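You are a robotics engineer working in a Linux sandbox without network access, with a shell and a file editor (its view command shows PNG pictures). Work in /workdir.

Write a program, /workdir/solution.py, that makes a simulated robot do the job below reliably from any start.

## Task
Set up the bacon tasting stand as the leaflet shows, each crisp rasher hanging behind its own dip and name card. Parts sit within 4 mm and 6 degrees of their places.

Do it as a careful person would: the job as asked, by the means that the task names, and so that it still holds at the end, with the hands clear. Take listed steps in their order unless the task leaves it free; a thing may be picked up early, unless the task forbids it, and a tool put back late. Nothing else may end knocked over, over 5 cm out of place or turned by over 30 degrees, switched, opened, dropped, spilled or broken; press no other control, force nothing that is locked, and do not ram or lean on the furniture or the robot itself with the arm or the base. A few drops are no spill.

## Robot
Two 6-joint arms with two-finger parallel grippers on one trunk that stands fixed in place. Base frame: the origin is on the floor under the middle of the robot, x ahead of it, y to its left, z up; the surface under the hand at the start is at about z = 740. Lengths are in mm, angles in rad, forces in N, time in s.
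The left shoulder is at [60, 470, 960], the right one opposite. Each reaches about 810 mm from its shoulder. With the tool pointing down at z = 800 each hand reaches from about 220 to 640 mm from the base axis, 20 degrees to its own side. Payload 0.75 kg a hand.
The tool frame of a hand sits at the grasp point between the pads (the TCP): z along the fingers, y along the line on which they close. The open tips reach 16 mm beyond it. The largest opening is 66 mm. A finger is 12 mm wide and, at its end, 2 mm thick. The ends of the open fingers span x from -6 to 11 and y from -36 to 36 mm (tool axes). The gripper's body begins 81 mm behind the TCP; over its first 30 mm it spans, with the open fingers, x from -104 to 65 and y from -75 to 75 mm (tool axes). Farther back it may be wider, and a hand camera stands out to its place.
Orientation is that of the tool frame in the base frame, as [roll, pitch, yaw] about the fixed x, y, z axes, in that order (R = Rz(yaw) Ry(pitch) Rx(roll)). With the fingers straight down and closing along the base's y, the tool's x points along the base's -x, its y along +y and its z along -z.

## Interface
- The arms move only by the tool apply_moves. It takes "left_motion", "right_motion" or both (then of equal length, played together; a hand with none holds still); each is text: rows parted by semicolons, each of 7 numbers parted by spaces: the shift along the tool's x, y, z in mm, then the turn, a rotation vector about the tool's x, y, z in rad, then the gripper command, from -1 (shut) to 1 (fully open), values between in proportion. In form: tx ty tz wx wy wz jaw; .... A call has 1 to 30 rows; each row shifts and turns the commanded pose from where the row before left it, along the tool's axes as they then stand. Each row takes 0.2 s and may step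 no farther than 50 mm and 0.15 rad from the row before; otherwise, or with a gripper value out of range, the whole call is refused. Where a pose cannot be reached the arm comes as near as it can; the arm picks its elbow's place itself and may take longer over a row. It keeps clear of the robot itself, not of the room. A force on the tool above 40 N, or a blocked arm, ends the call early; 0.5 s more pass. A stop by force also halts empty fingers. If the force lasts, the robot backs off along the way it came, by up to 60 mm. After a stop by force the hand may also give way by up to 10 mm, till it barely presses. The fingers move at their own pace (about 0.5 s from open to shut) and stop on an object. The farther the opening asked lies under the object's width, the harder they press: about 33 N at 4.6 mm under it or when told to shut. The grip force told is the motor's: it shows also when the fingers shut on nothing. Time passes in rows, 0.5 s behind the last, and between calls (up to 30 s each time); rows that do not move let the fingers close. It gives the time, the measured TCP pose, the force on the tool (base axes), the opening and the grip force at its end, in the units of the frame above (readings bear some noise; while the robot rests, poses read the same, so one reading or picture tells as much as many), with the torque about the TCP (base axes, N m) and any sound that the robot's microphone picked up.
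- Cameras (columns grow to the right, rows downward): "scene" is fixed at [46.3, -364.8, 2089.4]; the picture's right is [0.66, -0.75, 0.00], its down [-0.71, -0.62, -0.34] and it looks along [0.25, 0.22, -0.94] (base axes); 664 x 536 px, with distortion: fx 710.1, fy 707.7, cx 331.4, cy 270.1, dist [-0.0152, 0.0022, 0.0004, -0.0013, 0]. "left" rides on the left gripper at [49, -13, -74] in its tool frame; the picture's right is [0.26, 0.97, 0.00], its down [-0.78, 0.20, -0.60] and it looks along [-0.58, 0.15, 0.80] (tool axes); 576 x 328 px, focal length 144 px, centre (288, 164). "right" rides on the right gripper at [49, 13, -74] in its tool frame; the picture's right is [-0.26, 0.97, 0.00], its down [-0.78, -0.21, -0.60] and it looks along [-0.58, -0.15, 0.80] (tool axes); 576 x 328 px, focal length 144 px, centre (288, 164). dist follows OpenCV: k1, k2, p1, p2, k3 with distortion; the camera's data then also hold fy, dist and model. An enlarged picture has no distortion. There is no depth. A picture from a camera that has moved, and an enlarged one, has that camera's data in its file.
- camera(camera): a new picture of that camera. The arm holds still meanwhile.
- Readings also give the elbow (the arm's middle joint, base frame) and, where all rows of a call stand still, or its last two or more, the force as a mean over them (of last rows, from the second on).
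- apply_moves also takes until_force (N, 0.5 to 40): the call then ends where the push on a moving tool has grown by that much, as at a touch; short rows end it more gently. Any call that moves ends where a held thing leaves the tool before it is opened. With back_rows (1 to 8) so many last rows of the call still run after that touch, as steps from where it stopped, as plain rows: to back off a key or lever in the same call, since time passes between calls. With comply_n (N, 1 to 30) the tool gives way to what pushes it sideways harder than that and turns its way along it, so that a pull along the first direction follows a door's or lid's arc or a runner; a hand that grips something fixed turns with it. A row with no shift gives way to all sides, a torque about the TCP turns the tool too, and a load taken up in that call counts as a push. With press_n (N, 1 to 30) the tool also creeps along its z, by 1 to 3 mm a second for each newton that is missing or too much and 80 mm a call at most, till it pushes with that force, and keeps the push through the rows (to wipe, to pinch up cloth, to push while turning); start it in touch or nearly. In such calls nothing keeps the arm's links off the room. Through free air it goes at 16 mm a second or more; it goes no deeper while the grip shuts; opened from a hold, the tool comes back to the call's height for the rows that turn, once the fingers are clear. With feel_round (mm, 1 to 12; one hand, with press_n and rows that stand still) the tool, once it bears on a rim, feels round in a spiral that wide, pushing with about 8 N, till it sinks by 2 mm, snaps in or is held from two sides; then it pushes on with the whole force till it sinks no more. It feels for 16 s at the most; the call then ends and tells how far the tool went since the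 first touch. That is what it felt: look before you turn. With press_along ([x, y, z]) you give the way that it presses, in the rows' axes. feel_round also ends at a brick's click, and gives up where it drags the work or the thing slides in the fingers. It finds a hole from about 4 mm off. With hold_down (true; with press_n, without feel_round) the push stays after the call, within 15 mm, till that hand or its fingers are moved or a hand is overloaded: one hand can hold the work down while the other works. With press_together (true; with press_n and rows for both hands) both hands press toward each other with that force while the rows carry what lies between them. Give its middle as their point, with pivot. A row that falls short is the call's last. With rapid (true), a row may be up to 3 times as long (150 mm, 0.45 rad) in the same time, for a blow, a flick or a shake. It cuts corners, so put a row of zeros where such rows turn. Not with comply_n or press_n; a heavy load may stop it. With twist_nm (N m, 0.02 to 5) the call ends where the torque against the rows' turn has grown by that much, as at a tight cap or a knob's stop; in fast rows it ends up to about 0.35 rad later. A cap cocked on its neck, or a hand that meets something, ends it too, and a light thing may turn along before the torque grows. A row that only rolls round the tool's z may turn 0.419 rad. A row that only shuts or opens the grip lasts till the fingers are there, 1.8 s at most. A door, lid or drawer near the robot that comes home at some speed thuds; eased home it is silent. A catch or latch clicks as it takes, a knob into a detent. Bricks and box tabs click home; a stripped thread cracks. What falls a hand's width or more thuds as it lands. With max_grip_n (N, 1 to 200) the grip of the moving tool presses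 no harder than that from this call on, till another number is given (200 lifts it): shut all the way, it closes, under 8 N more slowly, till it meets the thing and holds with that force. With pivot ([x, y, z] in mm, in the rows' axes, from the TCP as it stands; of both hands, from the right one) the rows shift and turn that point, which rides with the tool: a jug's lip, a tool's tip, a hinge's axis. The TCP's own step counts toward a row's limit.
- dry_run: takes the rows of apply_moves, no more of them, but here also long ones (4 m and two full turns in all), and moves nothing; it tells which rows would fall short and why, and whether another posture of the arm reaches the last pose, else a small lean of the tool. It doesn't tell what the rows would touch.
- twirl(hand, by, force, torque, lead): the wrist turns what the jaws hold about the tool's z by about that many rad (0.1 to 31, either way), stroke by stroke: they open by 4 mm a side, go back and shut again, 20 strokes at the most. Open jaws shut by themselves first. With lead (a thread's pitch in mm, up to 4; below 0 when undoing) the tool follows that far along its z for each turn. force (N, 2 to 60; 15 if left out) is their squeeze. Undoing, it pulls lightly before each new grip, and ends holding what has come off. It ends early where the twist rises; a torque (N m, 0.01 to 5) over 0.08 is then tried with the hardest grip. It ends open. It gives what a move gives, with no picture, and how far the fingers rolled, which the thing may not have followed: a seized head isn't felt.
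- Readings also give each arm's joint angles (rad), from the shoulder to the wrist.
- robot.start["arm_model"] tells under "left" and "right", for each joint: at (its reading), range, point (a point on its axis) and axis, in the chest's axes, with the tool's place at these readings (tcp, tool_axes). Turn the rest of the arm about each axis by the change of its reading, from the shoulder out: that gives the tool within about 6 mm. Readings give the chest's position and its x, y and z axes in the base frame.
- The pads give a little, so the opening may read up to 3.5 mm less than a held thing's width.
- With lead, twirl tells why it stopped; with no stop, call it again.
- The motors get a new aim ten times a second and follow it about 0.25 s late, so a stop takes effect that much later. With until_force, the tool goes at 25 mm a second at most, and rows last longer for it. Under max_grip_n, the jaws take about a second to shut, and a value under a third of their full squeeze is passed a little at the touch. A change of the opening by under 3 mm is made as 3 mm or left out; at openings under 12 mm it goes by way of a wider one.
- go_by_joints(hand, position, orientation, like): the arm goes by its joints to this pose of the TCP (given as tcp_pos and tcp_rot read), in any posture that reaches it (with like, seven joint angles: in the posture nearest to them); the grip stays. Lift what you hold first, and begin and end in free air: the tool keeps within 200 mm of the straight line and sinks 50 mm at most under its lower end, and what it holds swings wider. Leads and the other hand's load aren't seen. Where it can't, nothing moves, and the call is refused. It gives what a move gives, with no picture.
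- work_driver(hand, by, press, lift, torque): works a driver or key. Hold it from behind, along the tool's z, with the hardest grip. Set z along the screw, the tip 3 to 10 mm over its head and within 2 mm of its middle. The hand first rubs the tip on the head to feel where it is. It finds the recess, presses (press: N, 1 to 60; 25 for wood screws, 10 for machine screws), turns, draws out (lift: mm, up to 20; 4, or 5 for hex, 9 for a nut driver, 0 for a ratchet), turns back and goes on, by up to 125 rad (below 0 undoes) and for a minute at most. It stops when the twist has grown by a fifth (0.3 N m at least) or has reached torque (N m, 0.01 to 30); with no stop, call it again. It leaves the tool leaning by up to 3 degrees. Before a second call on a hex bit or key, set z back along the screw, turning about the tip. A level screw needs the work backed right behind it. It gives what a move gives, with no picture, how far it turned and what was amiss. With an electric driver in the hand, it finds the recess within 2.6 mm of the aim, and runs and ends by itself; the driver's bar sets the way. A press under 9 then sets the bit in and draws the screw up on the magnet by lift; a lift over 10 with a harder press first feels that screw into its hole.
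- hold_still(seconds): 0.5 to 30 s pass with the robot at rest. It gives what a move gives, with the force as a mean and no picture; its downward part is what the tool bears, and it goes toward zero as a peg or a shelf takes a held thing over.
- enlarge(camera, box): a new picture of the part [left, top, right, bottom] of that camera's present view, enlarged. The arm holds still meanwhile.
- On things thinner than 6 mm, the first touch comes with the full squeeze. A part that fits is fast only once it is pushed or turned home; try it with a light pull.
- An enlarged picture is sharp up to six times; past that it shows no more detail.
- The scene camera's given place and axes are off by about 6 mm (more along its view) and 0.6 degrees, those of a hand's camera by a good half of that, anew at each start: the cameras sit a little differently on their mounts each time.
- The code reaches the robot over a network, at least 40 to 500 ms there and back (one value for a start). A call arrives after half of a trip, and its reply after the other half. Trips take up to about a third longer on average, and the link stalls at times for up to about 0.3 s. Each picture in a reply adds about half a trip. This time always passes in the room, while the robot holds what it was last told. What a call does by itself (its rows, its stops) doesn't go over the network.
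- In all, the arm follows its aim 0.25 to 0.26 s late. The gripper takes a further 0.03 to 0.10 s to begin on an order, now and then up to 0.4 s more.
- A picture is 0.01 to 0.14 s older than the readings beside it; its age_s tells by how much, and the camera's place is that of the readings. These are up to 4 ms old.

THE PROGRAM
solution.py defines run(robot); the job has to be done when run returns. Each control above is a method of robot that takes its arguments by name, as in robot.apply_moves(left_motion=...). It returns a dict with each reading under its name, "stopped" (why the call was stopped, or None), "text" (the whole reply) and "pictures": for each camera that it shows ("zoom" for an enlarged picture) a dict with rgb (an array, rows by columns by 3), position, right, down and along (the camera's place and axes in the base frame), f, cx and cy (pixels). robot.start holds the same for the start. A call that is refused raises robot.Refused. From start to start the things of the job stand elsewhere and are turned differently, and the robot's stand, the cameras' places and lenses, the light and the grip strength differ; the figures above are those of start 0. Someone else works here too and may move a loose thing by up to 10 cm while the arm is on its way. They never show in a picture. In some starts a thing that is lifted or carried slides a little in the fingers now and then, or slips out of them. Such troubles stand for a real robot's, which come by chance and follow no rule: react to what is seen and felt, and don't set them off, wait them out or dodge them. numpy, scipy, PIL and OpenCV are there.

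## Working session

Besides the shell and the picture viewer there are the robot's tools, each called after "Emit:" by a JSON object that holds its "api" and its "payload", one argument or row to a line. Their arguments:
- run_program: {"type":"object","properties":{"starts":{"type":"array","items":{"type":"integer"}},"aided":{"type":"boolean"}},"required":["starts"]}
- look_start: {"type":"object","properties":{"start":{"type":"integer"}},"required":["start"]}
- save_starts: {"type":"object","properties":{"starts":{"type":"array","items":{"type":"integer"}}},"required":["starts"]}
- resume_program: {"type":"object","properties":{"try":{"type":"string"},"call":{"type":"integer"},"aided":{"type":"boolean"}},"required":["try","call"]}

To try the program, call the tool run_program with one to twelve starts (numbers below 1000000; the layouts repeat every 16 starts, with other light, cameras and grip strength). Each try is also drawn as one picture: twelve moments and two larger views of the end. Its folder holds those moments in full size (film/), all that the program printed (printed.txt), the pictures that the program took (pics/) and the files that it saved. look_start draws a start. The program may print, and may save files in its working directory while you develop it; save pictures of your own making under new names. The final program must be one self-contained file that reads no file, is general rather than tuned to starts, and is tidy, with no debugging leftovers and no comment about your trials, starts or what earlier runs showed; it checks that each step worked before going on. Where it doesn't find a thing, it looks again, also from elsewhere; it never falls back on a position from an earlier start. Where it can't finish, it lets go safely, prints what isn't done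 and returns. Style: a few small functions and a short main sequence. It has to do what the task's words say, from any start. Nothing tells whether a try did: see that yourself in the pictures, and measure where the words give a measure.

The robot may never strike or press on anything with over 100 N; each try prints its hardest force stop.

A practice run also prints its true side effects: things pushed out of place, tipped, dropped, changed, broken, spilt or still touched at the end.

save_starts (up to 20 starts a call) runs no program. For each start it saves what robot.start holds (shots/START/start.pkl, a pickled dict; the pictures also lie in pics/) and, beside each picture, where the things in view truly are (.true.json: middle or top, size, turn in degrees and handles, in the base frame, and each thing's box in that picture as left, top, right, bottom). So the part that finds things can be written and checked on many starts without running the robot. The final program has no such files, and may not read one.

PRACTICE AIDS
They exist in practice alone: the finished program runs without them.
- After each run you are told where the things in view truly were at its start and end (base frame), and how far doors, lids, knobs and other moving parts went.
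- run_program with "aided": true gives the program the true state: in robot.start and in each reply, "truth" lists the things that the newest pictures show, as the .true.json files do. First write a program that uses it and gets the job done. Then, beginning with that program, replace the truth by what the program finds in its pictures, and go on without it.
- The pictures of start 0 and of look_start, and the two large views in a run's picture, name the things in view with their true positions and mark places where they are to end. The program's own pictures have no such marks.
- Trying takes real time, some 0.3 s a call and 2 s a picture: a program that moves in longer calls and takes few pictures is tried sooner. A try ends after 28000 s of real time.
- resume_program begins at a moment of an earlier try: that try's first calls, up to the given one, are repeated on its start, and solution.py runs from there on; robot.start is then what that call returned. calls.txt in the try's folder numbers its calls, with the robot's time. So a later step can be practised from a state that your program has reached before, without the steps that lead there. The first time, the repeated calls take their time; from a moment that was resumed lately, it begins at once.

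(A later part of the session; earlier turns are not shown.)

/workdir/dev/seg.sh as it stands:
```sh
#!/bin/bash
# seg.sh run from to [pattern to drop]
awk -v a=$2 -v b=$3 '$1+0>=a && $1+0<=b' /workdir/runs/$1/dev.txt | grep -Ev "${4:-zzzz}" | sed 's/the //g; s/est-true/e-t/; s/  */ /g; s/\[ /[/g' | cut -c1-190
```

View /workdir/tmp/a.png

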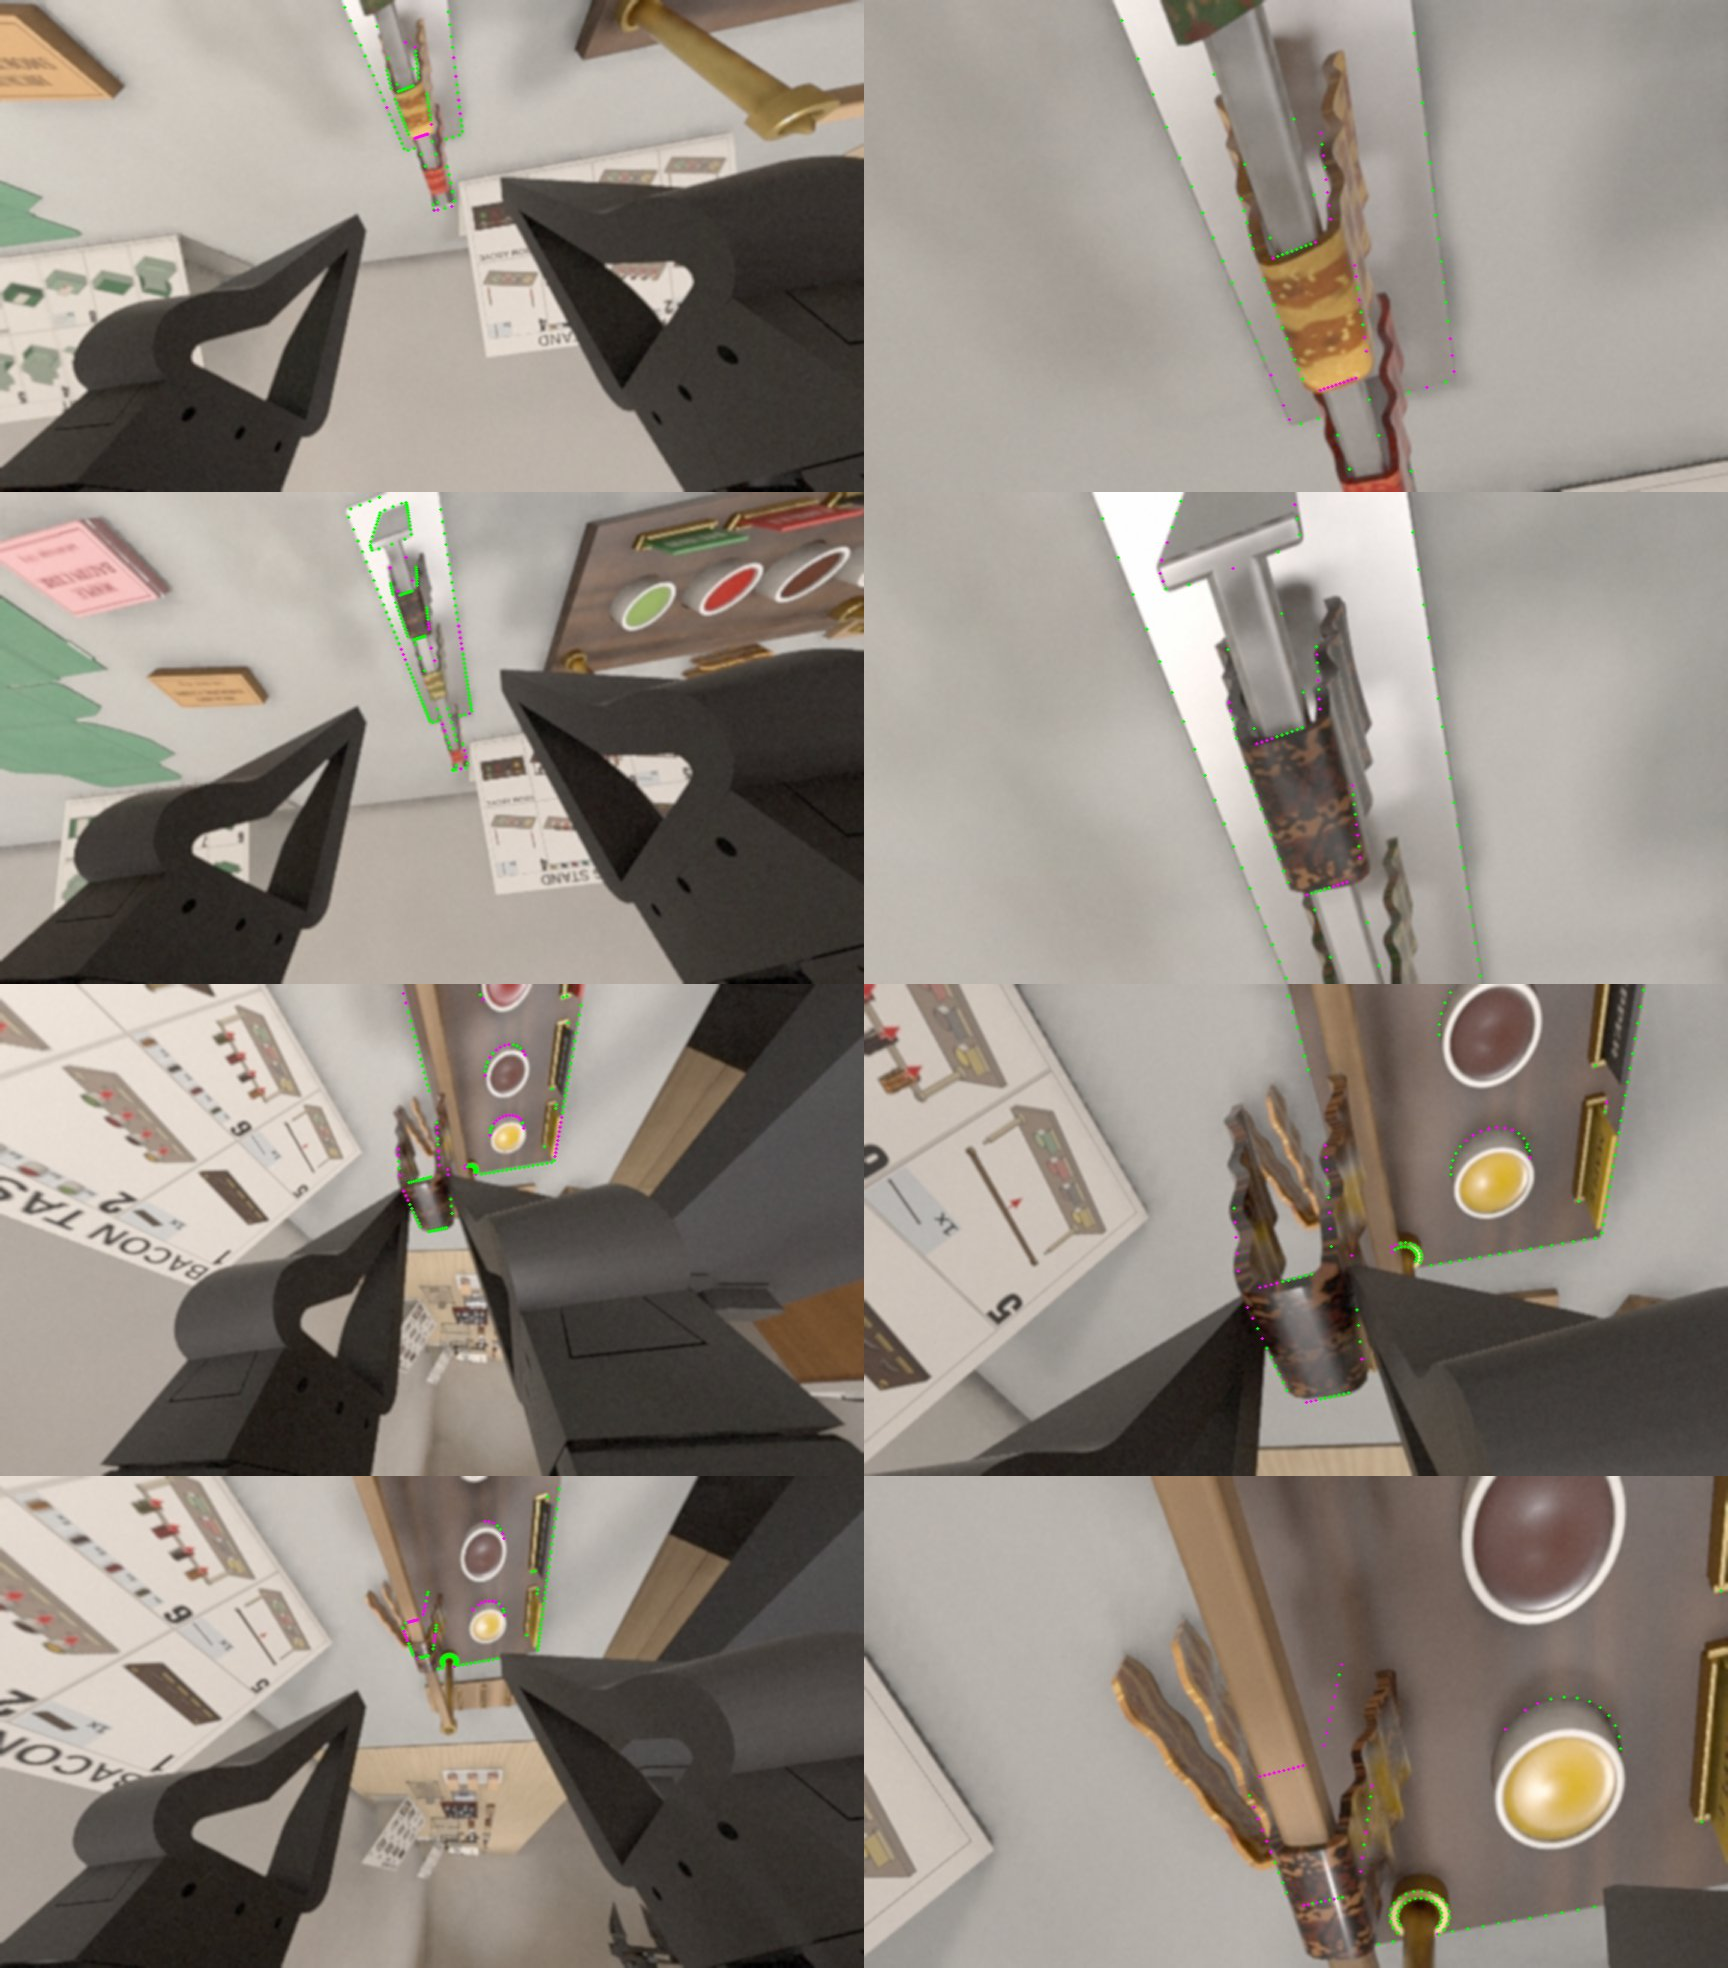

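```bash
cd /workdir/dev; grep -n "TAKE\|PUT\|PRINT" ../runs/023_start8/dev.txt | cut -c1-170 | head -40; ./seg.sh 023_start8 570 790 "fit .* cup"
```

```text
37: 237.5 #96 TAKE the maple cup left corner 0 tilt 0 lean 0 slope 0.0 cost 0.1 at [487.7 287.7 740. ] on None cpu 72
43: 263.8 #104 PUT the maple cup left corner 0 tilt 0 lean 0 slope 0.0 cost 0.0 at [320.   0. 740.] on None
54: 286.2 #117 TAKE the maple cup right corner 0 tilt 0 lean 0 slope 0.0 cost 0.0 at [320.   0. 740.] on None cpu 73
60: 327.4 #129 PUT the maple cup right corner 0 tilt 0 lean 0 slope 0.0 cost 0.1 at [ 564.8 -282.2  748. ] on the stand
77: 355.3 #145 TAKE the chilli cup left corner 0 tilt 0 lean 0 slope 0.0 cost 0.1 at [341.8 260.9 740. ] on None cpu 84
84: 398.0 #156 PUT the chilli cup left corner 0 tilt 0 lean 0 slope 0.0 cost 0.0 at [320.   0. 740.] on None
96: 423.1 #170 TAKE the chilli cup right corner 0 tilt 10 lean 0 slope 0.0 cost 0.3 at [320.   0. 740.] on None cpu 85
102: 463.7 #182 PUT the chilli cup right corner 0 tilt 10 lean 0 slope 0.0 cost 0.4 at [ 525.4 -127.3  748. ] on the stand
120: 488.4 #197 TAKE the herb cup left corner 0 tilt 43 lean 0 slope 0.0 cost 2.5 at [727.9 247.8 740. ] on None cpu 86
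126: 525.6 #207 PUT the herb cup left corner 0 tilt 43 lean 0 slope 0.0 cost 2.2 at [505.8 -49.6 747.7] on the stand
142: 547.9 #220 TAKE the pepper cup left corner 0 tilt 36 lean 0 slope 0.0 cost 3.2 at [658.3  96.5 740. ] on None cpu 95
151: 576.6 #230 PUT the pepper cup left corner 0 tilt 36 lean 0 slope 0.0 cost 1.6 at [320.   0. 740.] on None
165: 605.5 #246 TAKE the pepper cup right corner 0 tilt 0 lean 0 slope 0.0 cost 0.0 at [320.   0. 740.] on None cpu 96
171: 646.3 #258 PUT the pepper cup right corner 0 tilt 0 lean 0 slope 0.0 cost 0.0 at [ 544.6 -204.6  748. ] on the stand
198: 683.4 #276 TAKE the maple card left corner 0 tilt 40 lean 0 slope 0.0 cost 1.9 at [547.3 122.  752. ] on the card holder cpu 98
207: 710.4 #286 PUT the maple card left corner -28 tilt 40 lean 0 slope 0.0 cost 3.2 at [560.5 -35.7 762. ] on the stand
225: 738.5 #302 TAKE the maple card right corner 0 tilt 35 lean 8 slope 0.0 cost 6.2 at [559.2 -35.2 761.8] on the stand cpu 99
236: 786.4 #317 PUT the maple card right corner 28 tilt 35 lean 0 slope 0.0 cost 3.9 at [ 621.  -267.8  759.6] on the stand
254: 815.2 #333 TAKE the pepper card right corner 0 tilt 40 lean 0 slope 0.0 cost 3.4 at [450.8 126.2 751.3] on the card holder cpu 101
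261: 834.3 #341 PUT the pepper card right corner 28 tilt 40 lean 0 slope 0.0 cost 4.0 at [ 600.2 -190.7  761.7] on the stand
281: 864.6 #357 PRINT the pepper card is not where it was
289: 877.8 #363 TAKE the chilli card left corner 0 tilt 0 lean 0 slope 0.0 cost 0.6 at [501.1 125.2 752. ] on the card holder cpu 103
294: 893.2 #367 PRINT the chilli card has moved
302: 906.9 #373 TAKE the herb card left corner 0 tilt 40 lean 0 slope 0.0 cost 1.8 at [405.3 130.9 752. ] on the card holder cpu 105
310: 932.9 #382 PUT the herb card left corner -28 tilt 40 lean 0 slope 0.0 cost 3.2 at [560.4 -35.1 762. ] on the stand
326: 957.9 #396 TAKE the pepper card right corner 0 tilt 28 lean 0 slope 0.0 cost 3.3 at [ 599.  -189.9  761.7] on the stand cpu 106
332: 987.8 #403 PRINT the pepper card is not where it was
340:1001.2 #409 TAKE the chilli card left corner 0 tilt 0 lean 0 slope 0.0 cost 0.6 at [501.1 125.3 752. ] on the card holder cpu 108
345:1016.5 #413 PRINT the chilli card has moved
353:1030.2 #419 TAKE the pepper card right corner 0 tilt 28 lean 0 slope 0.0 cost 3.3 at [ 599.6 -190.2  762. ] on the stand cpu 110
359:1045.2 #423 PRINT the pepper card is not where it was
367:1058.6 #429 TAKE the chilli card left corner 0 tilt 0 lean 0 slope 0.0 cost 0.6 at [501.1 125.3 752. ] on the card holder cpu 111
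376:1085.3 #438 PUT the chilli card left corner -28 tilt 0 lean 0 slope 0.0 cost 0.8 at [404.9 130.4 751.9] on the card holder
402:1128.3 #462 TAKE the chilli card right corner 0 tilt 40 lean 0 slope 0.0 cost 2.4 at [405.1 133.1 752.3] on the card holder cpu 113
410:1171.4 #474 PUT the chilli card right corner 28 tilt 40 lean 3 slope 0.0 cost 4.6 at [ 580.  -112.7  762. ] on the stand
440:1218.9 #499 TAKE the chilli card right corner 0 tilt 28 lean 4 slope 0.0 cost 4.5 at [ 580.5 -113.3  761.8] on the stand cpu 115
449:1234.6 #506 PUT the chilli card right corner -28 tilt 28 lean 3 slope 0.0 cost 4.2 at [ 580.  -113.1  762. ] on the stand
479:1280.7 #532 TAKE the pepper card right corner 0 tilt 28 lean 0 slope 0.0 cost 3.3 at [ 599.7 -190.6  761.7] on the stand cpu 117
485:1287.0 #535 PRINT the pepper card is not where it was
493:1300.4 #541 TAKE the pepper card right corner 0 tilt 28 lean 0 slope 0.0 cost 3.3 at [ 599.7 -190.2  762. ] on the stand cpu 119
 570.4 #227 move z 781 miss [2.6 -0.2 3.6] [-0.3 -0.5 -0. ] strain -0.02
 572.3 #228 move z 781 miss [-0.1 0.6 0.8] [0. 0.2 -0.1] strain -0.02
 576.6 #230 move z 810 miss [-2.5 1.4 -5.8] [0.5 0.5 -0.1] strain -0.07
 576.6 #230 PUT pepper cup left corner 0 tilt 36 lean 0 slope 0.0 cost 1.6 at [320. 0. 740.] on None
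 583.1 #233 hold gap 44.9 e-t [2.3 -2.7 0.7] yaw 0.0 tilt 0
 587.8 #235 move z 799 miss [-1.3 1.1 -1.1] [0. 0.2 -0.2] strain -0.47
 589.5 #236 move z 799 miss [-0.3 1.6 -0.1] [0.2 0.1 0.1] strain -0.47
 591.3 #237 move z 799 miss [-0.5 1. -0.5] [0. 0.1 0.1] strain -0.47
 593.0 #238 move z 799 miss [-0.1 -0.3 -0.6] [0.1 0. -0.2] strain -0.47
 597.9 #240 move z 779 miss [1.3 -2.3 4.3] [-0.4 -0.4 -0.2] strain -0.44
 597.9 #240 insert True 0 (array([1.3, -2.3, 1.8]), 'gap', 44.9)
 599.6 #241 move z 783 miss [0.1 -0.5 0.2] [-0.1 -0. -0.1] strain -0.44
 603.6 #243 move z 809 miss [1.1 -2.5 4. ] [-0.7 -0.3 0. ] strain -0.48
 605.5 #244 move z 809 miss [-0.1 1.3 -0.8] [0.2 0.1 0.2] strain -0.48
 605.5 #246 inspect pepper cup v017_inspect_pepper_cup e-t [1. -2.6 1. ] yaw 0.0 tilt 0 off [250.8 167.1 -6.2] lean 0.2
 605.5 #246 TAKE pepper cup right corner 0 tilt 0 lean 0 slope 0.0 cost 0.0 at [320. 0. 740.] on None cpu 96
 637.0 #254 inspect pepper cup v018_inspect_pepper_cup e-t [2. -1.9 0.2] yaw 0.0 tilt 0 off [251.2 166. -7. ] lean 0.3
 639.5 #255 move z 812 miss [-2. 3.9 1.8] [0.5 -0.3 0.1] strain -0.35
 642.0 #256 move z 777 miss [-0.9 -0. 0.9] [0. -0.1 0. ] strain -0.29
 646.3 #258 move z 806 miss [-0. 1.2 -0.9] [0.1 -0. -0.1] strain -0.34
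 646.3 #258 PUT pepper cup right corner 0 tilt 0 lean 0 slope 0.0 cost 0.0 at [544.6 -204.6 748. ] on stand
 651.3 #261 hold gap 44.9 e-t [0.2 -4.2 0. ] yaw 0.0 tilt 0
 651.3 #261 fit stand 0.73 [-0. 0.4 0. ] [-0.2 0. -0.1]
 651.3 #261 fit stand 0.72 [0.5 -3.2 -1.2] [0.4 0.4 -2.2]
 651.3 #261 aim e-t [0.4 -3.9 -0. ] yaw -0.9 tilt 0 v019_aim_pepper_cup
 656.1 #263 move z 804 miss [0.4 -0.3 -2.1] [0.1 -0.2 -0.1] strain -0.28
 657.9 #264 move z 804 miss [-0.6 -0.1 0.1] [0.2 0.1 0.2] strain -0.28
 662.8 #266 move z 784 miss [1.2 -0.1 3.1] [0.1 -0.3 0.1] strain -0.25
 662.8 #266 insert True 0 (array([1.2, -0.1, 0.6]), 'gap', 44.9)
 664.5 #267 move z 787 miss [0.4 0.8 0.7] [0.2 -0.1 -0.1] strain -0.25
 668.4 #269 move z 820 miss [1.8 0.8 2. ] [0.3 -0.3 0.1] strain -0.30
 670.1 #270 move z 820 miss [-1.9 -1. -1. ] [-0.1 0.4 0.1] strain -0.30
 670.1 #272 fit stand 0.68 [0.2 -0.2 -0.5] [0.1 0.2 -0.1]
 670.1 #272 fit stand 0.26 [-0.5 -0.3 0.2] [0.5 -0.9 -0.8]
 670.1 #272 inspect pepper cup v020_inspect_pepper_cup e-t [0.7 -4.2 0.3] yaw 0.0 tilt 0 off [-0.2 -1.3 0.8] lean 0.2
 683.4 #276 fit stand 0.98 [0. -0.2 -0. ] [0. -0. -0.]
 683.4 #276 REVIEW v021_review amiss [] stand [0. -0.2 -0. ] 
 683.4 #276 TAKE maple card left corner 0 tilt 40 lean 0 slope 0.0 cost 1.9 at [547.3 122. 752. ] on card holder cpu 98
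 697.6 #280 fit card holder 0.77 [-1.1 0.6 -0.7] [-0. -0.3 0.1]
 697.6 #280 fit maple card 0.82 [0.2 -0. -0.1] [0.5 -0. -0.2]
 697.6 #280 inspect maple card v022_inspect_maple_card e-t [3.8 -4. -0.8] yaw -0.3 tilt 0 off [395.4 -25. -10.7] lean 0.6
 700.5 #281 move z 828 miss [2.8 0.8 2.8] [0.1 -0.6 -0.2] strain -0.32
 702.6 #282 move z 796 miss [0.1 1.4 -2.3] [0.2 -0. -0. ] strain -0.26
 704.4 #283 move z 796 miss [1.1 0.5 1.6] [-0.1 -0.4 -0. ] strain -0.26
 706.1 #284 move z 796 miss [1.2 0.3 -0.3] [-0. -0.2 0.1] strain -0.26
 710.4 #286 move z 820 miss [0.3 0.2 2. ] [-0.1 -0.1 -0.1] strain -0.30
 710.4 #286 PUT maple card left corner -28 tilt 40 lean 0 slope 0.0 cost 3.2 at [560.5 -35.7 762. ] on stand
 713.5 #289 fit maple card 0.88 [0.6 0.2 -0. ] [-0.2 0.4 0.2]
 713.5 #289 hold gap 1.0 e-t [1. -5. 0.3] yaw -1.1 tilt 3
 713.5 #289 fit stand 0.82 [0. 0.5 -0.4] [0.2 0. -0.1]
 713.5 #289 aim e-t [0.1 -3.8 -0.2] yaw -0.9 tilt 0 v023_aim_maple_card
 718.5 #291 move z 819 miss [-0.5 0.9 -1.2] [0.1 0.2 0. ] strain -0.13
 720.2 #292 move z 819 miss [1.1 -1.2 3.4] [-0.4 -0.1 -0. ] strain -0.13
 722.0 #293 move z 819 miss [1.6 -0.2 1.9] [-0.3 -0.1 0.2] strain -0.13
 723.7 #294 move z 819 miss [-0.5 -0.1 0.9] [-0.2 0.2 -0.1] strain -0.13
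 730.3 #296 move z 804 miss [0.2 -1.8 7. ] [-0.3 -0.2 -0.3] strain -0.04
 730.3 #296 insert True 0 (array([0.2, -1.8, 4.5]), 'gap', 1.0)
 732.1 #297 move z 811 miss [-0. -0.3 -0.2] [-0. -0. 0.1] strain -0.05
 736.4 #299 move z 838 miss [0.1 -0.4 -0.4] [0.1 -0.2 -0. ] strain -0.10
 738.5 #300 move z 838 miss [-0.3 1.2 -2.7] [0.2 0.1 -0.1] strain -0.19
 738.5 #302 fit stand 0.58 [0.8 0.9 -0.2] [0.1 -0. 0. ]
 738.5 #302 fit stand 0.17 [2.4 1.1 2. ] [-1. -0.4 0.3]
 738.5 #302 fit maple card 0.86 [-0.3 -0.3 0.3] [-0.3 -0.3 0.1]
 738.5 #302 inspect maple card v024_inspect_maple_card e-t [0.5 -3.6 0.1] yaw -0.7 tilt 0 off [239.7 -0.3 0.3] lean 0.4
 738.5 #302 TAKE maple card right corner 0 tilt 35 lean 8 slope 0.0 cost 6.2 at [559.2 -35.2 761.8] on stand cpu 99
 771.3 #310 fit stand 0.71 [0.1 0. -0.7] [0.1 -0.4 0.5]
 771.3 #310 fit stand 0.33 [0.2 -0.3 3.2] [0.6 -1.8 1.1]
 771.3 #310 fit maple card 0.93 [-0.5 -0.3 -0. ] [-0.1 0.2 0. ]
 771.3 #310 inspect maple card v025_inspect_maple_card e-t [1.7 -4.1 -0.7] yaw -0.3 tilt 0 off [239.5 -0.3 -0. ] lean 0.2
 774.5 #311 move z 838 miss [-0. 1.9 4.7] [-0. -0.3 0.3] strain -0.12
 776.8 #312 move z 806 miss [-0.2 2.2 4.4] [0.3 -0.4 0.1] strain -0.01
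 778.7 #313 move z 806 miss [1. 1.2 1. ] [-0. -0.4 0. ] strain -0.01
 780.5 #314 move z 806 miss [-0.9 -0.3 -2. ] [0. 0.1 -0.1] strain -0.01
 782.2 #315 move z 806 miss [-0.2 -0.2 0.1] [-0.1 -0.1 0.1] strain -0.01
 786.4 #317 move z 830 miss [0.3 1.3 -2.2] [0.1 -0. 0.2] strain -0.05
 786.4 #317 PUT maple card right corner 28 tilt 35 lean 0 slope 0.0 cost 3.9 at [621. -267.8 759.6] on stand
```

```bash
cd /workdir/dev; ./seg.sh 023_start8 786 895 "fit .* cup"; ./seg.sh 023_start8 1058 1281 "fit .* cup" | grep -v "move z"; cat ../runs/023_start8/printed.txt | tail -20
```

```text
 786.4 #317 move z 830 miss [0.3 1.3 -2.2] [0.1 -0. 0.2] strain -0.05
 786.4 #317 PUT maple card right corner 28 tilt 35 lean 0 slope 0.0 cost 3.9 at [621. -267.8 759.6] on stand
 790.4 #320 fit maple card 0.87 [0.2 0.1 0.3] [0. -0.3 0. ]
 790.4 #320 hold gap 1.0 e-t [-0.8 -5.9 -0.3] yaw -0.6 tilt 0
 790.4 #320 fit stand 0.84 [-0. -0.6 -0.2] [0. 0.1 -0. ]
 790.4 #320 aim e-t [0.4 -4.6 -0.4] yaw -0.9 tilt 0 v026_aim_maple_card
 795.8 #322 move z 827 miss [0.4 -0.3 2.5] [0. -0.2 -0.3] strain -0.06
 797.5 #323 move z 827 miss [-1.7 -0.5 -4.9] [0. 0.5 -0.2] strain -0.06
 799.4 #324 move z 827 miss [-0.8 -0.2 2.2] [0.1 0. -0.1] strain -0.06
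 801.2 #325 move z 827 miss [-2. -1.4 -2.6] [-0.3 0.4 0.1] strain -0.06
 807.3 #327 move z 805 miss [-0.2 1.4 3. ] [0.5 -0. 0.1] strain 0.01
 807.3 #327 insert True 0 (array([-0.2, 1.4, 0.5]), 'gap', 1.0)
 809.0 #328 move z 808 miss [-0.2 0. 0.1] [0. 0. 0.] strain 0.01
 813.0 #330 move z 839 miss [-0.5 0. 1.6] [0.2 0.1 0.4] strain -0.13
 815.2 #331 move z 839 miss [-0.4 1.8 -2.2] [-0. 0. 0.] strain -0.27
 815.2 #333 fit stand 0.55 [0. -0.7 -0.3] [0. 0. -0.]
 815.2 #333 fit stand 0.47 [0.8 0.6 -1.2] [0.4 -0.2 -0.9]
 815.2 #333 fit maple card 0.90 [0. -0.2 0.4] [-0.1 0. 0.1]
 815.2 #333 inspect maple card v027_inspect_maple_card e-t [-0.1 -6.2 0.1] yaw -0.8 tilt 0 off [0. -0.2 0.4] lean 0.1
 815.2 #333 TAKE pepper card right corner 0 tilt 40 lean 0 slope 0.0 cost 3.4 at [450.8 126.2 751.3] on card holder cpu 101
 825.0 #337 fit card holder 0.72 [0.5 -0.5 -1.8] [-0. 0.1 -0.2]
 825.0 #337 fit pepper card 0.92 [-0.1 -0.6 0.7] [-0. -0.3 0.3]
 825.0 #337 inspect pepper card v028_inspect_pepper_card e-t [4.5 -2.4 -1.1] yaw -0.2 tilt 0 off [344.8 65.2 -10.6] lean 0.3
 828.1 #338 move z 827 miss [-0.1 0.4 1.5] [0.1 -0.1 0. ] strain -0.08
 830.2 #339 move z 795 miss [-0.4 0.1 -0.4] [-0.1 0.1 -0.1] strain -0.01
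 834.3 #341 move z 819 miss [0.2 -1. -3.8] [-0.2 -0.1 0.2] strain -0.05
 834.3 #341 PUT pepper card right corner 28 tilt 40 lean 0 slope 0.0 cost 4.0 at [600.2 -190.7 761.7] on stand
 839.9 #344 fit pepper card 0.73 [1.7 0. 0. ] [-1. 1. -0.5]
 839.9 #344 fit pepper card 0.71 [2.4 0.3 -2.6] [-1.2 0.8 0.1]
 839.9 #344 hold gap 1.0 e-t [-0.2 -5. -0.2] yaw 0.0 tilt 2
 839.9 #344 fit stand 0.92 [0.1 -0.7 -0.3] [-0. 0.1 0.1]
 839.9 #344 aim e-t [0.3 -4.6 -0.4] yaw -0.7 tilt 0 v029_aim_pepper_card
 845.0 #346 move z 828 miss [-1.3 -0.1 -2.5] [0. 0.3 -0.1] strain -0.09
 846.7 #347 move z 828 miss [-0.7 -0.1 -1.7] [0. 0.2 -0.1] strain -0.09
 848.5 #348 move z 828 miss [2. 0.5 4.4] [0.1 -0.4 0. ] strain -0.09
 850.4 #349 move z 828 miss [1.2 0.1 0.3] [0.3 -0.1 -0.3] strain -0.09
 856.8 #351 move z 804 miss [5. -0.4 4.8] [0.3 -1.1 0. ] strain -0.02
 856.8 #351 insert True 0 (array([5. , -0.4, 2.3]), 'gap', 1.0)
 858.5 #352 move z 809 miss [0.4 -0.2 -1.2] [0. -0. -0.3] strain -0.03
 862.4 #354 move z 838 miss [-1. -1.6 -1.2] [-0. 0. 0.1] strain -0.11
 864.6 #355 move z 838 miss [1.4 -0.3 -4.3] [0. 0.2 -0.1] strain -0.25
 864.6 #357 fit stand 0.66 [-1.3 -0.9 1.1] [-0.5 0.1 0.1]
 864.6 #357 fit stand 0.49 [-0.6 0.8 0.4] [-0.1 -0.4 -1.2]
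 864.6 #357 fit pepper card 0.14 [0.2 0.6 -0. ] [-3.4 0.1 1.2]
 864.6 #357 fit pepper card 0.60 [-5.6 -0.4 -4.6] [-13.3 -2. 0.9]
 864.6 #357 inspect pepper card v030_inspect_pepper_card e-t [-40.5 -15. 44.1] yaw -0.8 tilt 90 off [0. -0. 0.] lean 0.0
 864.6 #357 PRINT pepper card is not where it was
 877.8 #363 SURVEY v031_survey lost [] 
 877.8 #363 TAKE chilli card left corner 0 tilt 0 lean 0 slope 0.0 cost 0.6 at [501.1 125.2 752. ] on card holder cpu 103
 893.2 #367 fit card holder 0.82 [-0.7 0.7 -0.5] [-0. 0.2 -0.1]
 893.2 #367 fit chilli card 0.37 [1.8 0.2 -0.5] [-2.1 0.6 0.3]
 893.2 #367 fit chilli card 0.61 [-0.1 3.5 -5.9] [3.1 6.1 4.6]
 893.2 #367 inspect chilli card v032_inspect_chilli_card e-t [0.1 -1.2 3.2] yaw 1.1 tilt 8 off [254.9 23.1 -6.1] lean 13.9
 893.2 #367 PRINT chilli card has moved
1058.6 #429 SURVEY v042_survey lost [] 
1058.6 #429 TAKE chilli card left corner 0 tilt 0 lean 0 slope 0.0 cost 0.6 at [501.1 125.3 752. ] on card holder cpu 111
1074.1 #433 fit card holder 0.86 [-0.8 0.3 -0.6] [0.3 0.3 -0.3]
1074.1 #433 fit chilli card 0.68 [0.1 0.2 -0.5] [4.8 0.1 0.2]
1074.1 #433 fit chilli card 0.46 [4.6 3.8 -7.7] [4.5 -3.6 2.2]
1074.1 #433 inspect chilli card v043_inspect_chilli_card e-t [2.5 -3.4 0.8] yaw -0.3 tilt 8 off [250.3 19.9 -8.9] lean 8.3
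1085.3 #438 PUT chilli card left corner -28 tilt 0 lean 0 slope 0.0 cost 0.8 at [404.9 130.4 751.9] on card holder
1088.1 #441 fit chilli card 0.94 [-1.2 0.1 -0.3] [0. -1. 0.1]
1088.1 #441 hold gap 1.0 e-t [2.9 -3.4 1.4] yaw -0.9 tilt 1
1088.1 #441 fit card holder 0.78 [-0.4 1.3 1.1] [0.7 -0.1 -0. ]
1088.1 #441 aim v044_aim_chilli_card
1100.7 #446 insert False 0 (array([3.8, -4.2, 12.5]), 'gap', 1.0)
1105.3 #450 fit chilli card 0.94 [0.1 -0. -0.1] [-0. 1. 0.]
1105.3 #450 hold gap 1.0 e-t [3. -3.1 1.5] yaw -1.0 tilt 1
1105.3 #450 fit card holder 0.78 [-0.2 1.2 1.2] [0.8 -0.2 0. ]
1105.3 #450 aim v045_aim_chilli_card
1120.1 #456 insert True 0 (array([0.5, 1.3, 0.5]), 'gap', 1.0)
1128.3 #462 fit card holder 0.86 [2.4 0.3 0.3] [0.2 0.2 -0.9]
1128.3 #462 fit chilli card 0.77 [-0.4 0.1 0.1] [-0.5 -0.1 0.2]
1128.3 #462 fit chilli card 0.81 [1.3 1.5 0.2] [1.4 -2.7 -0.8]
1128.3 #462 inspect chilli card v046_inspect_chilli_card e-t [3.9 -3.2 0.3] yaw -1.0 tilt 0 off [280.8 109.5 -9.7] lean 0.3
1128.3 #462 TAKE chilli card right corner 0 tilt 40 lean 0 slope 0.0 cost 2.4 at [405.1 133.1 752.3] on card holder cpu 113
1159.9 #469 fit card holder 0.68 [2.8 0.3 -1.4] [-0.2 0.5 -1.1]
1159.9 #469 fit chilli card 0.88 [-0.3 0.2 0.2] [0.2 -0.5 0.5]
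1159.9 #469 inspect chilli card v047_inspect_chilli_card e-t [3.8 -2.7 -1.2] yaw -0.8 tilt 0 off [281.4 109.6 -11.2] lean 0.0
1171.4 #474 PUT chilli card right corner 28 tilt 40 lean 3 slope 0.0 cost 4.6 at [580. -112.7 762. ] on stand
1176.6 #477 fit chilli card 0.79 [-0.4 -0.1 -0.4] [-0.8 -0. -0.3]
1176.6 #477 fit chilli card 0.65 [-1.6 0.4 -2.5] [-3. 14.8 0.1]
1176.6 #477 hold gap 1.0 e-t [1. -4.6 -1.1] yaw -0.3 tilt 3
1176.6 #477 fit stand 0.76 [0. -0.2 -0.5] [0. 0.3 0.3]
1176.6 #477 fit stand 0.61 [2.5 2.8 -0.6] [0. -0.6 -1.4]
1176.6 #477 aim e-t [0.4 -4.3 -0.3] yaw -0.5 tilt 0 v048_aim_chilli_card
1191.9 #483 insert False 0 (array([0.5, -0.8, 7.6]), 'gap', 1.0)
1196.3 #487 fit chilli card 0.89 [0. -0.1 -0. ] [0.5 -0.3 0.1]
1196.3 #487 hold gap 1.0 e-t [0.9 -4.7 -0.5] yaw 0.2 tilt 3
1196.3 #487 fit stand 0.83 [-0.3 -0.3 -0.4] [0. 0.2 0.2]
1196.3 #487 aim e-t [0.4 -4.5 -0.3] yaw -0.6 tilt 0 v049_aim_chilli_card
1211.1 #493 insert True 0 (array([4.6, 1.7, 1.7]), 'gap', 1.0)
1218.9 #499 fit stand 0.70 [-0.7 -0.3 -0.2] [-0. 0. -0.1]
1218.9 #499 fit stand 0.55 [0.7 -0.6 -0.1] [-0.2 -0.2 -2.1]
1218.9 #499 fit chilli card 0.61 [-2.7 -1.2 -0.3] [-0.1 0.1 -0.2]
1218.9 #499 fit chilli card 0.95 [-0.4 -7. 0.1] [-7.9 0.1 0.2]
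1218.9 #499 inspect chilli card v050_inspect_chilli_card e-t [1.4 -5.9 -0.2] yaw -0.8 tilt 8 off [-0.6 -6.9 0.3] lean 7.9
1218.9 #499 TAKE chilli card right corner 0 tilt 28 lean 4 slope 0.0 cost 4.5 at [580.5 -113.3 761.8] on stand cpu 115
1225.0 #502 fit stand 0.75 [-0.4 0.1 -0. ] [-0.1 -0.1 0. ]
1225.0 #502 fit stand 0.51 [-0.7 0.9 -1.6] [0.1 -0.6 -2.9]
1225.0 #502 fit chilli card 0.68 [-1.9 -1.5 0.2] [-0.6 0. -0.1]
1225.0 #502 fit chilli card 0.90 [-3.1 -5.5 1.8] [-7. 1.4 -0.7]
1225.0 #502 inspect chilli card v051_inspect_chilli_card e-t [0.3 -7.9 1.5] yaw -1.6 tilt 8 off [-3.1 -5.5 1.8] lean 7.1
1234.6 #506 PUT chilli card right corner -28 tilt 28 lean 3 slope 0.0 cost 4.2 at [580. -113.1 762. ] on stand
1237.2 #509 fit chilli card 0.77 [-0.8 0.2 0.2] [-0.2 -1.1 0.1]
1237.2 #509 fit chilli card 0.79 [-0.9 0.3 -1.7] [-0.3 0.6 0.3]
1237.2 #509 hold gap 1.0 e-t [1.3 -6.8 1.4] yaw -0.5 tilt 3
1237.2 #509 fit stand 0.82 [-0.4 -0.3 -0.3] [0. 0.2 0.2]
1237.2 #509 aim e-t [0.5 -4.6 -0.1] yaw -0.6 tilt 0 v052_aim_chilli_card
1252.1 #515 insert False 0 (array([2.2, 5.8, 14. ]), 'gap', 1.0)
1256.4 #519 fit chilli card 0.78 [-0.4 0. 0.3] [-0. -1.2 -0.1]
1256.4 #519 fit chilli card 0.65 [0.6 0.2 -8. ] [-1.2 -1.5 0.3]
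1256.4 #519 hold gap 1.0 e-t [1.4 -6.2 0.8] yaw -0.4 tilt 3
1256.4 #519 fit stand 0.80 [-0.3 -0.3 -0.6] [0. 0.2 0.2]
1256.4 #519 aim e-t [0.4 -4.5 -0.4] yaw -0.6 tilt 0 v053_aim_chilli_card
1272.8 #526 insert True 0 (array([-0.4, -0.4, 2.8]), 'gap', 1.0)
1280.7 #532 fit stand 0.76 [-0.3 0.1 -0.2] [-0.1 -0.1 0. ]
1280.7 #532 fit stand 0.48 [3.3 -1.1 -2.5] [-1.5 -1.9 0.6]
1280.7 #532 fit chilli card 0.90 [-0.3 -0.3 0.2] [0.2 0.1 0.1]
1280.7 #532 inspect chilli card v054_inspect_chilli_card e-t [0.4 -5.2 -0. ] yaw -0.7 tilt 0 off [-0.3 -0.3 0.2] lean 0.2
1280.7 #532 TAKE pepper card right corner 0 tilt 28 lean 0 slope 0.0 cost 3.3 at [599.7 -190.6 761.7] on stand cpu 117
865 the pepper card is not where it was
893 the chilli card has moved
988 the pepper card is not where it was
1016 the chilli card has moved
1045 the pepper card is not where it was
1287 the pepper card is not where it was
1315 the pepper card is not where it was
1328 gave up on the pepper card
1328 not done: the first post, the second post, the rail, the maple rasher, the pepper rasher, the chilli rasher, the herb rasher
```

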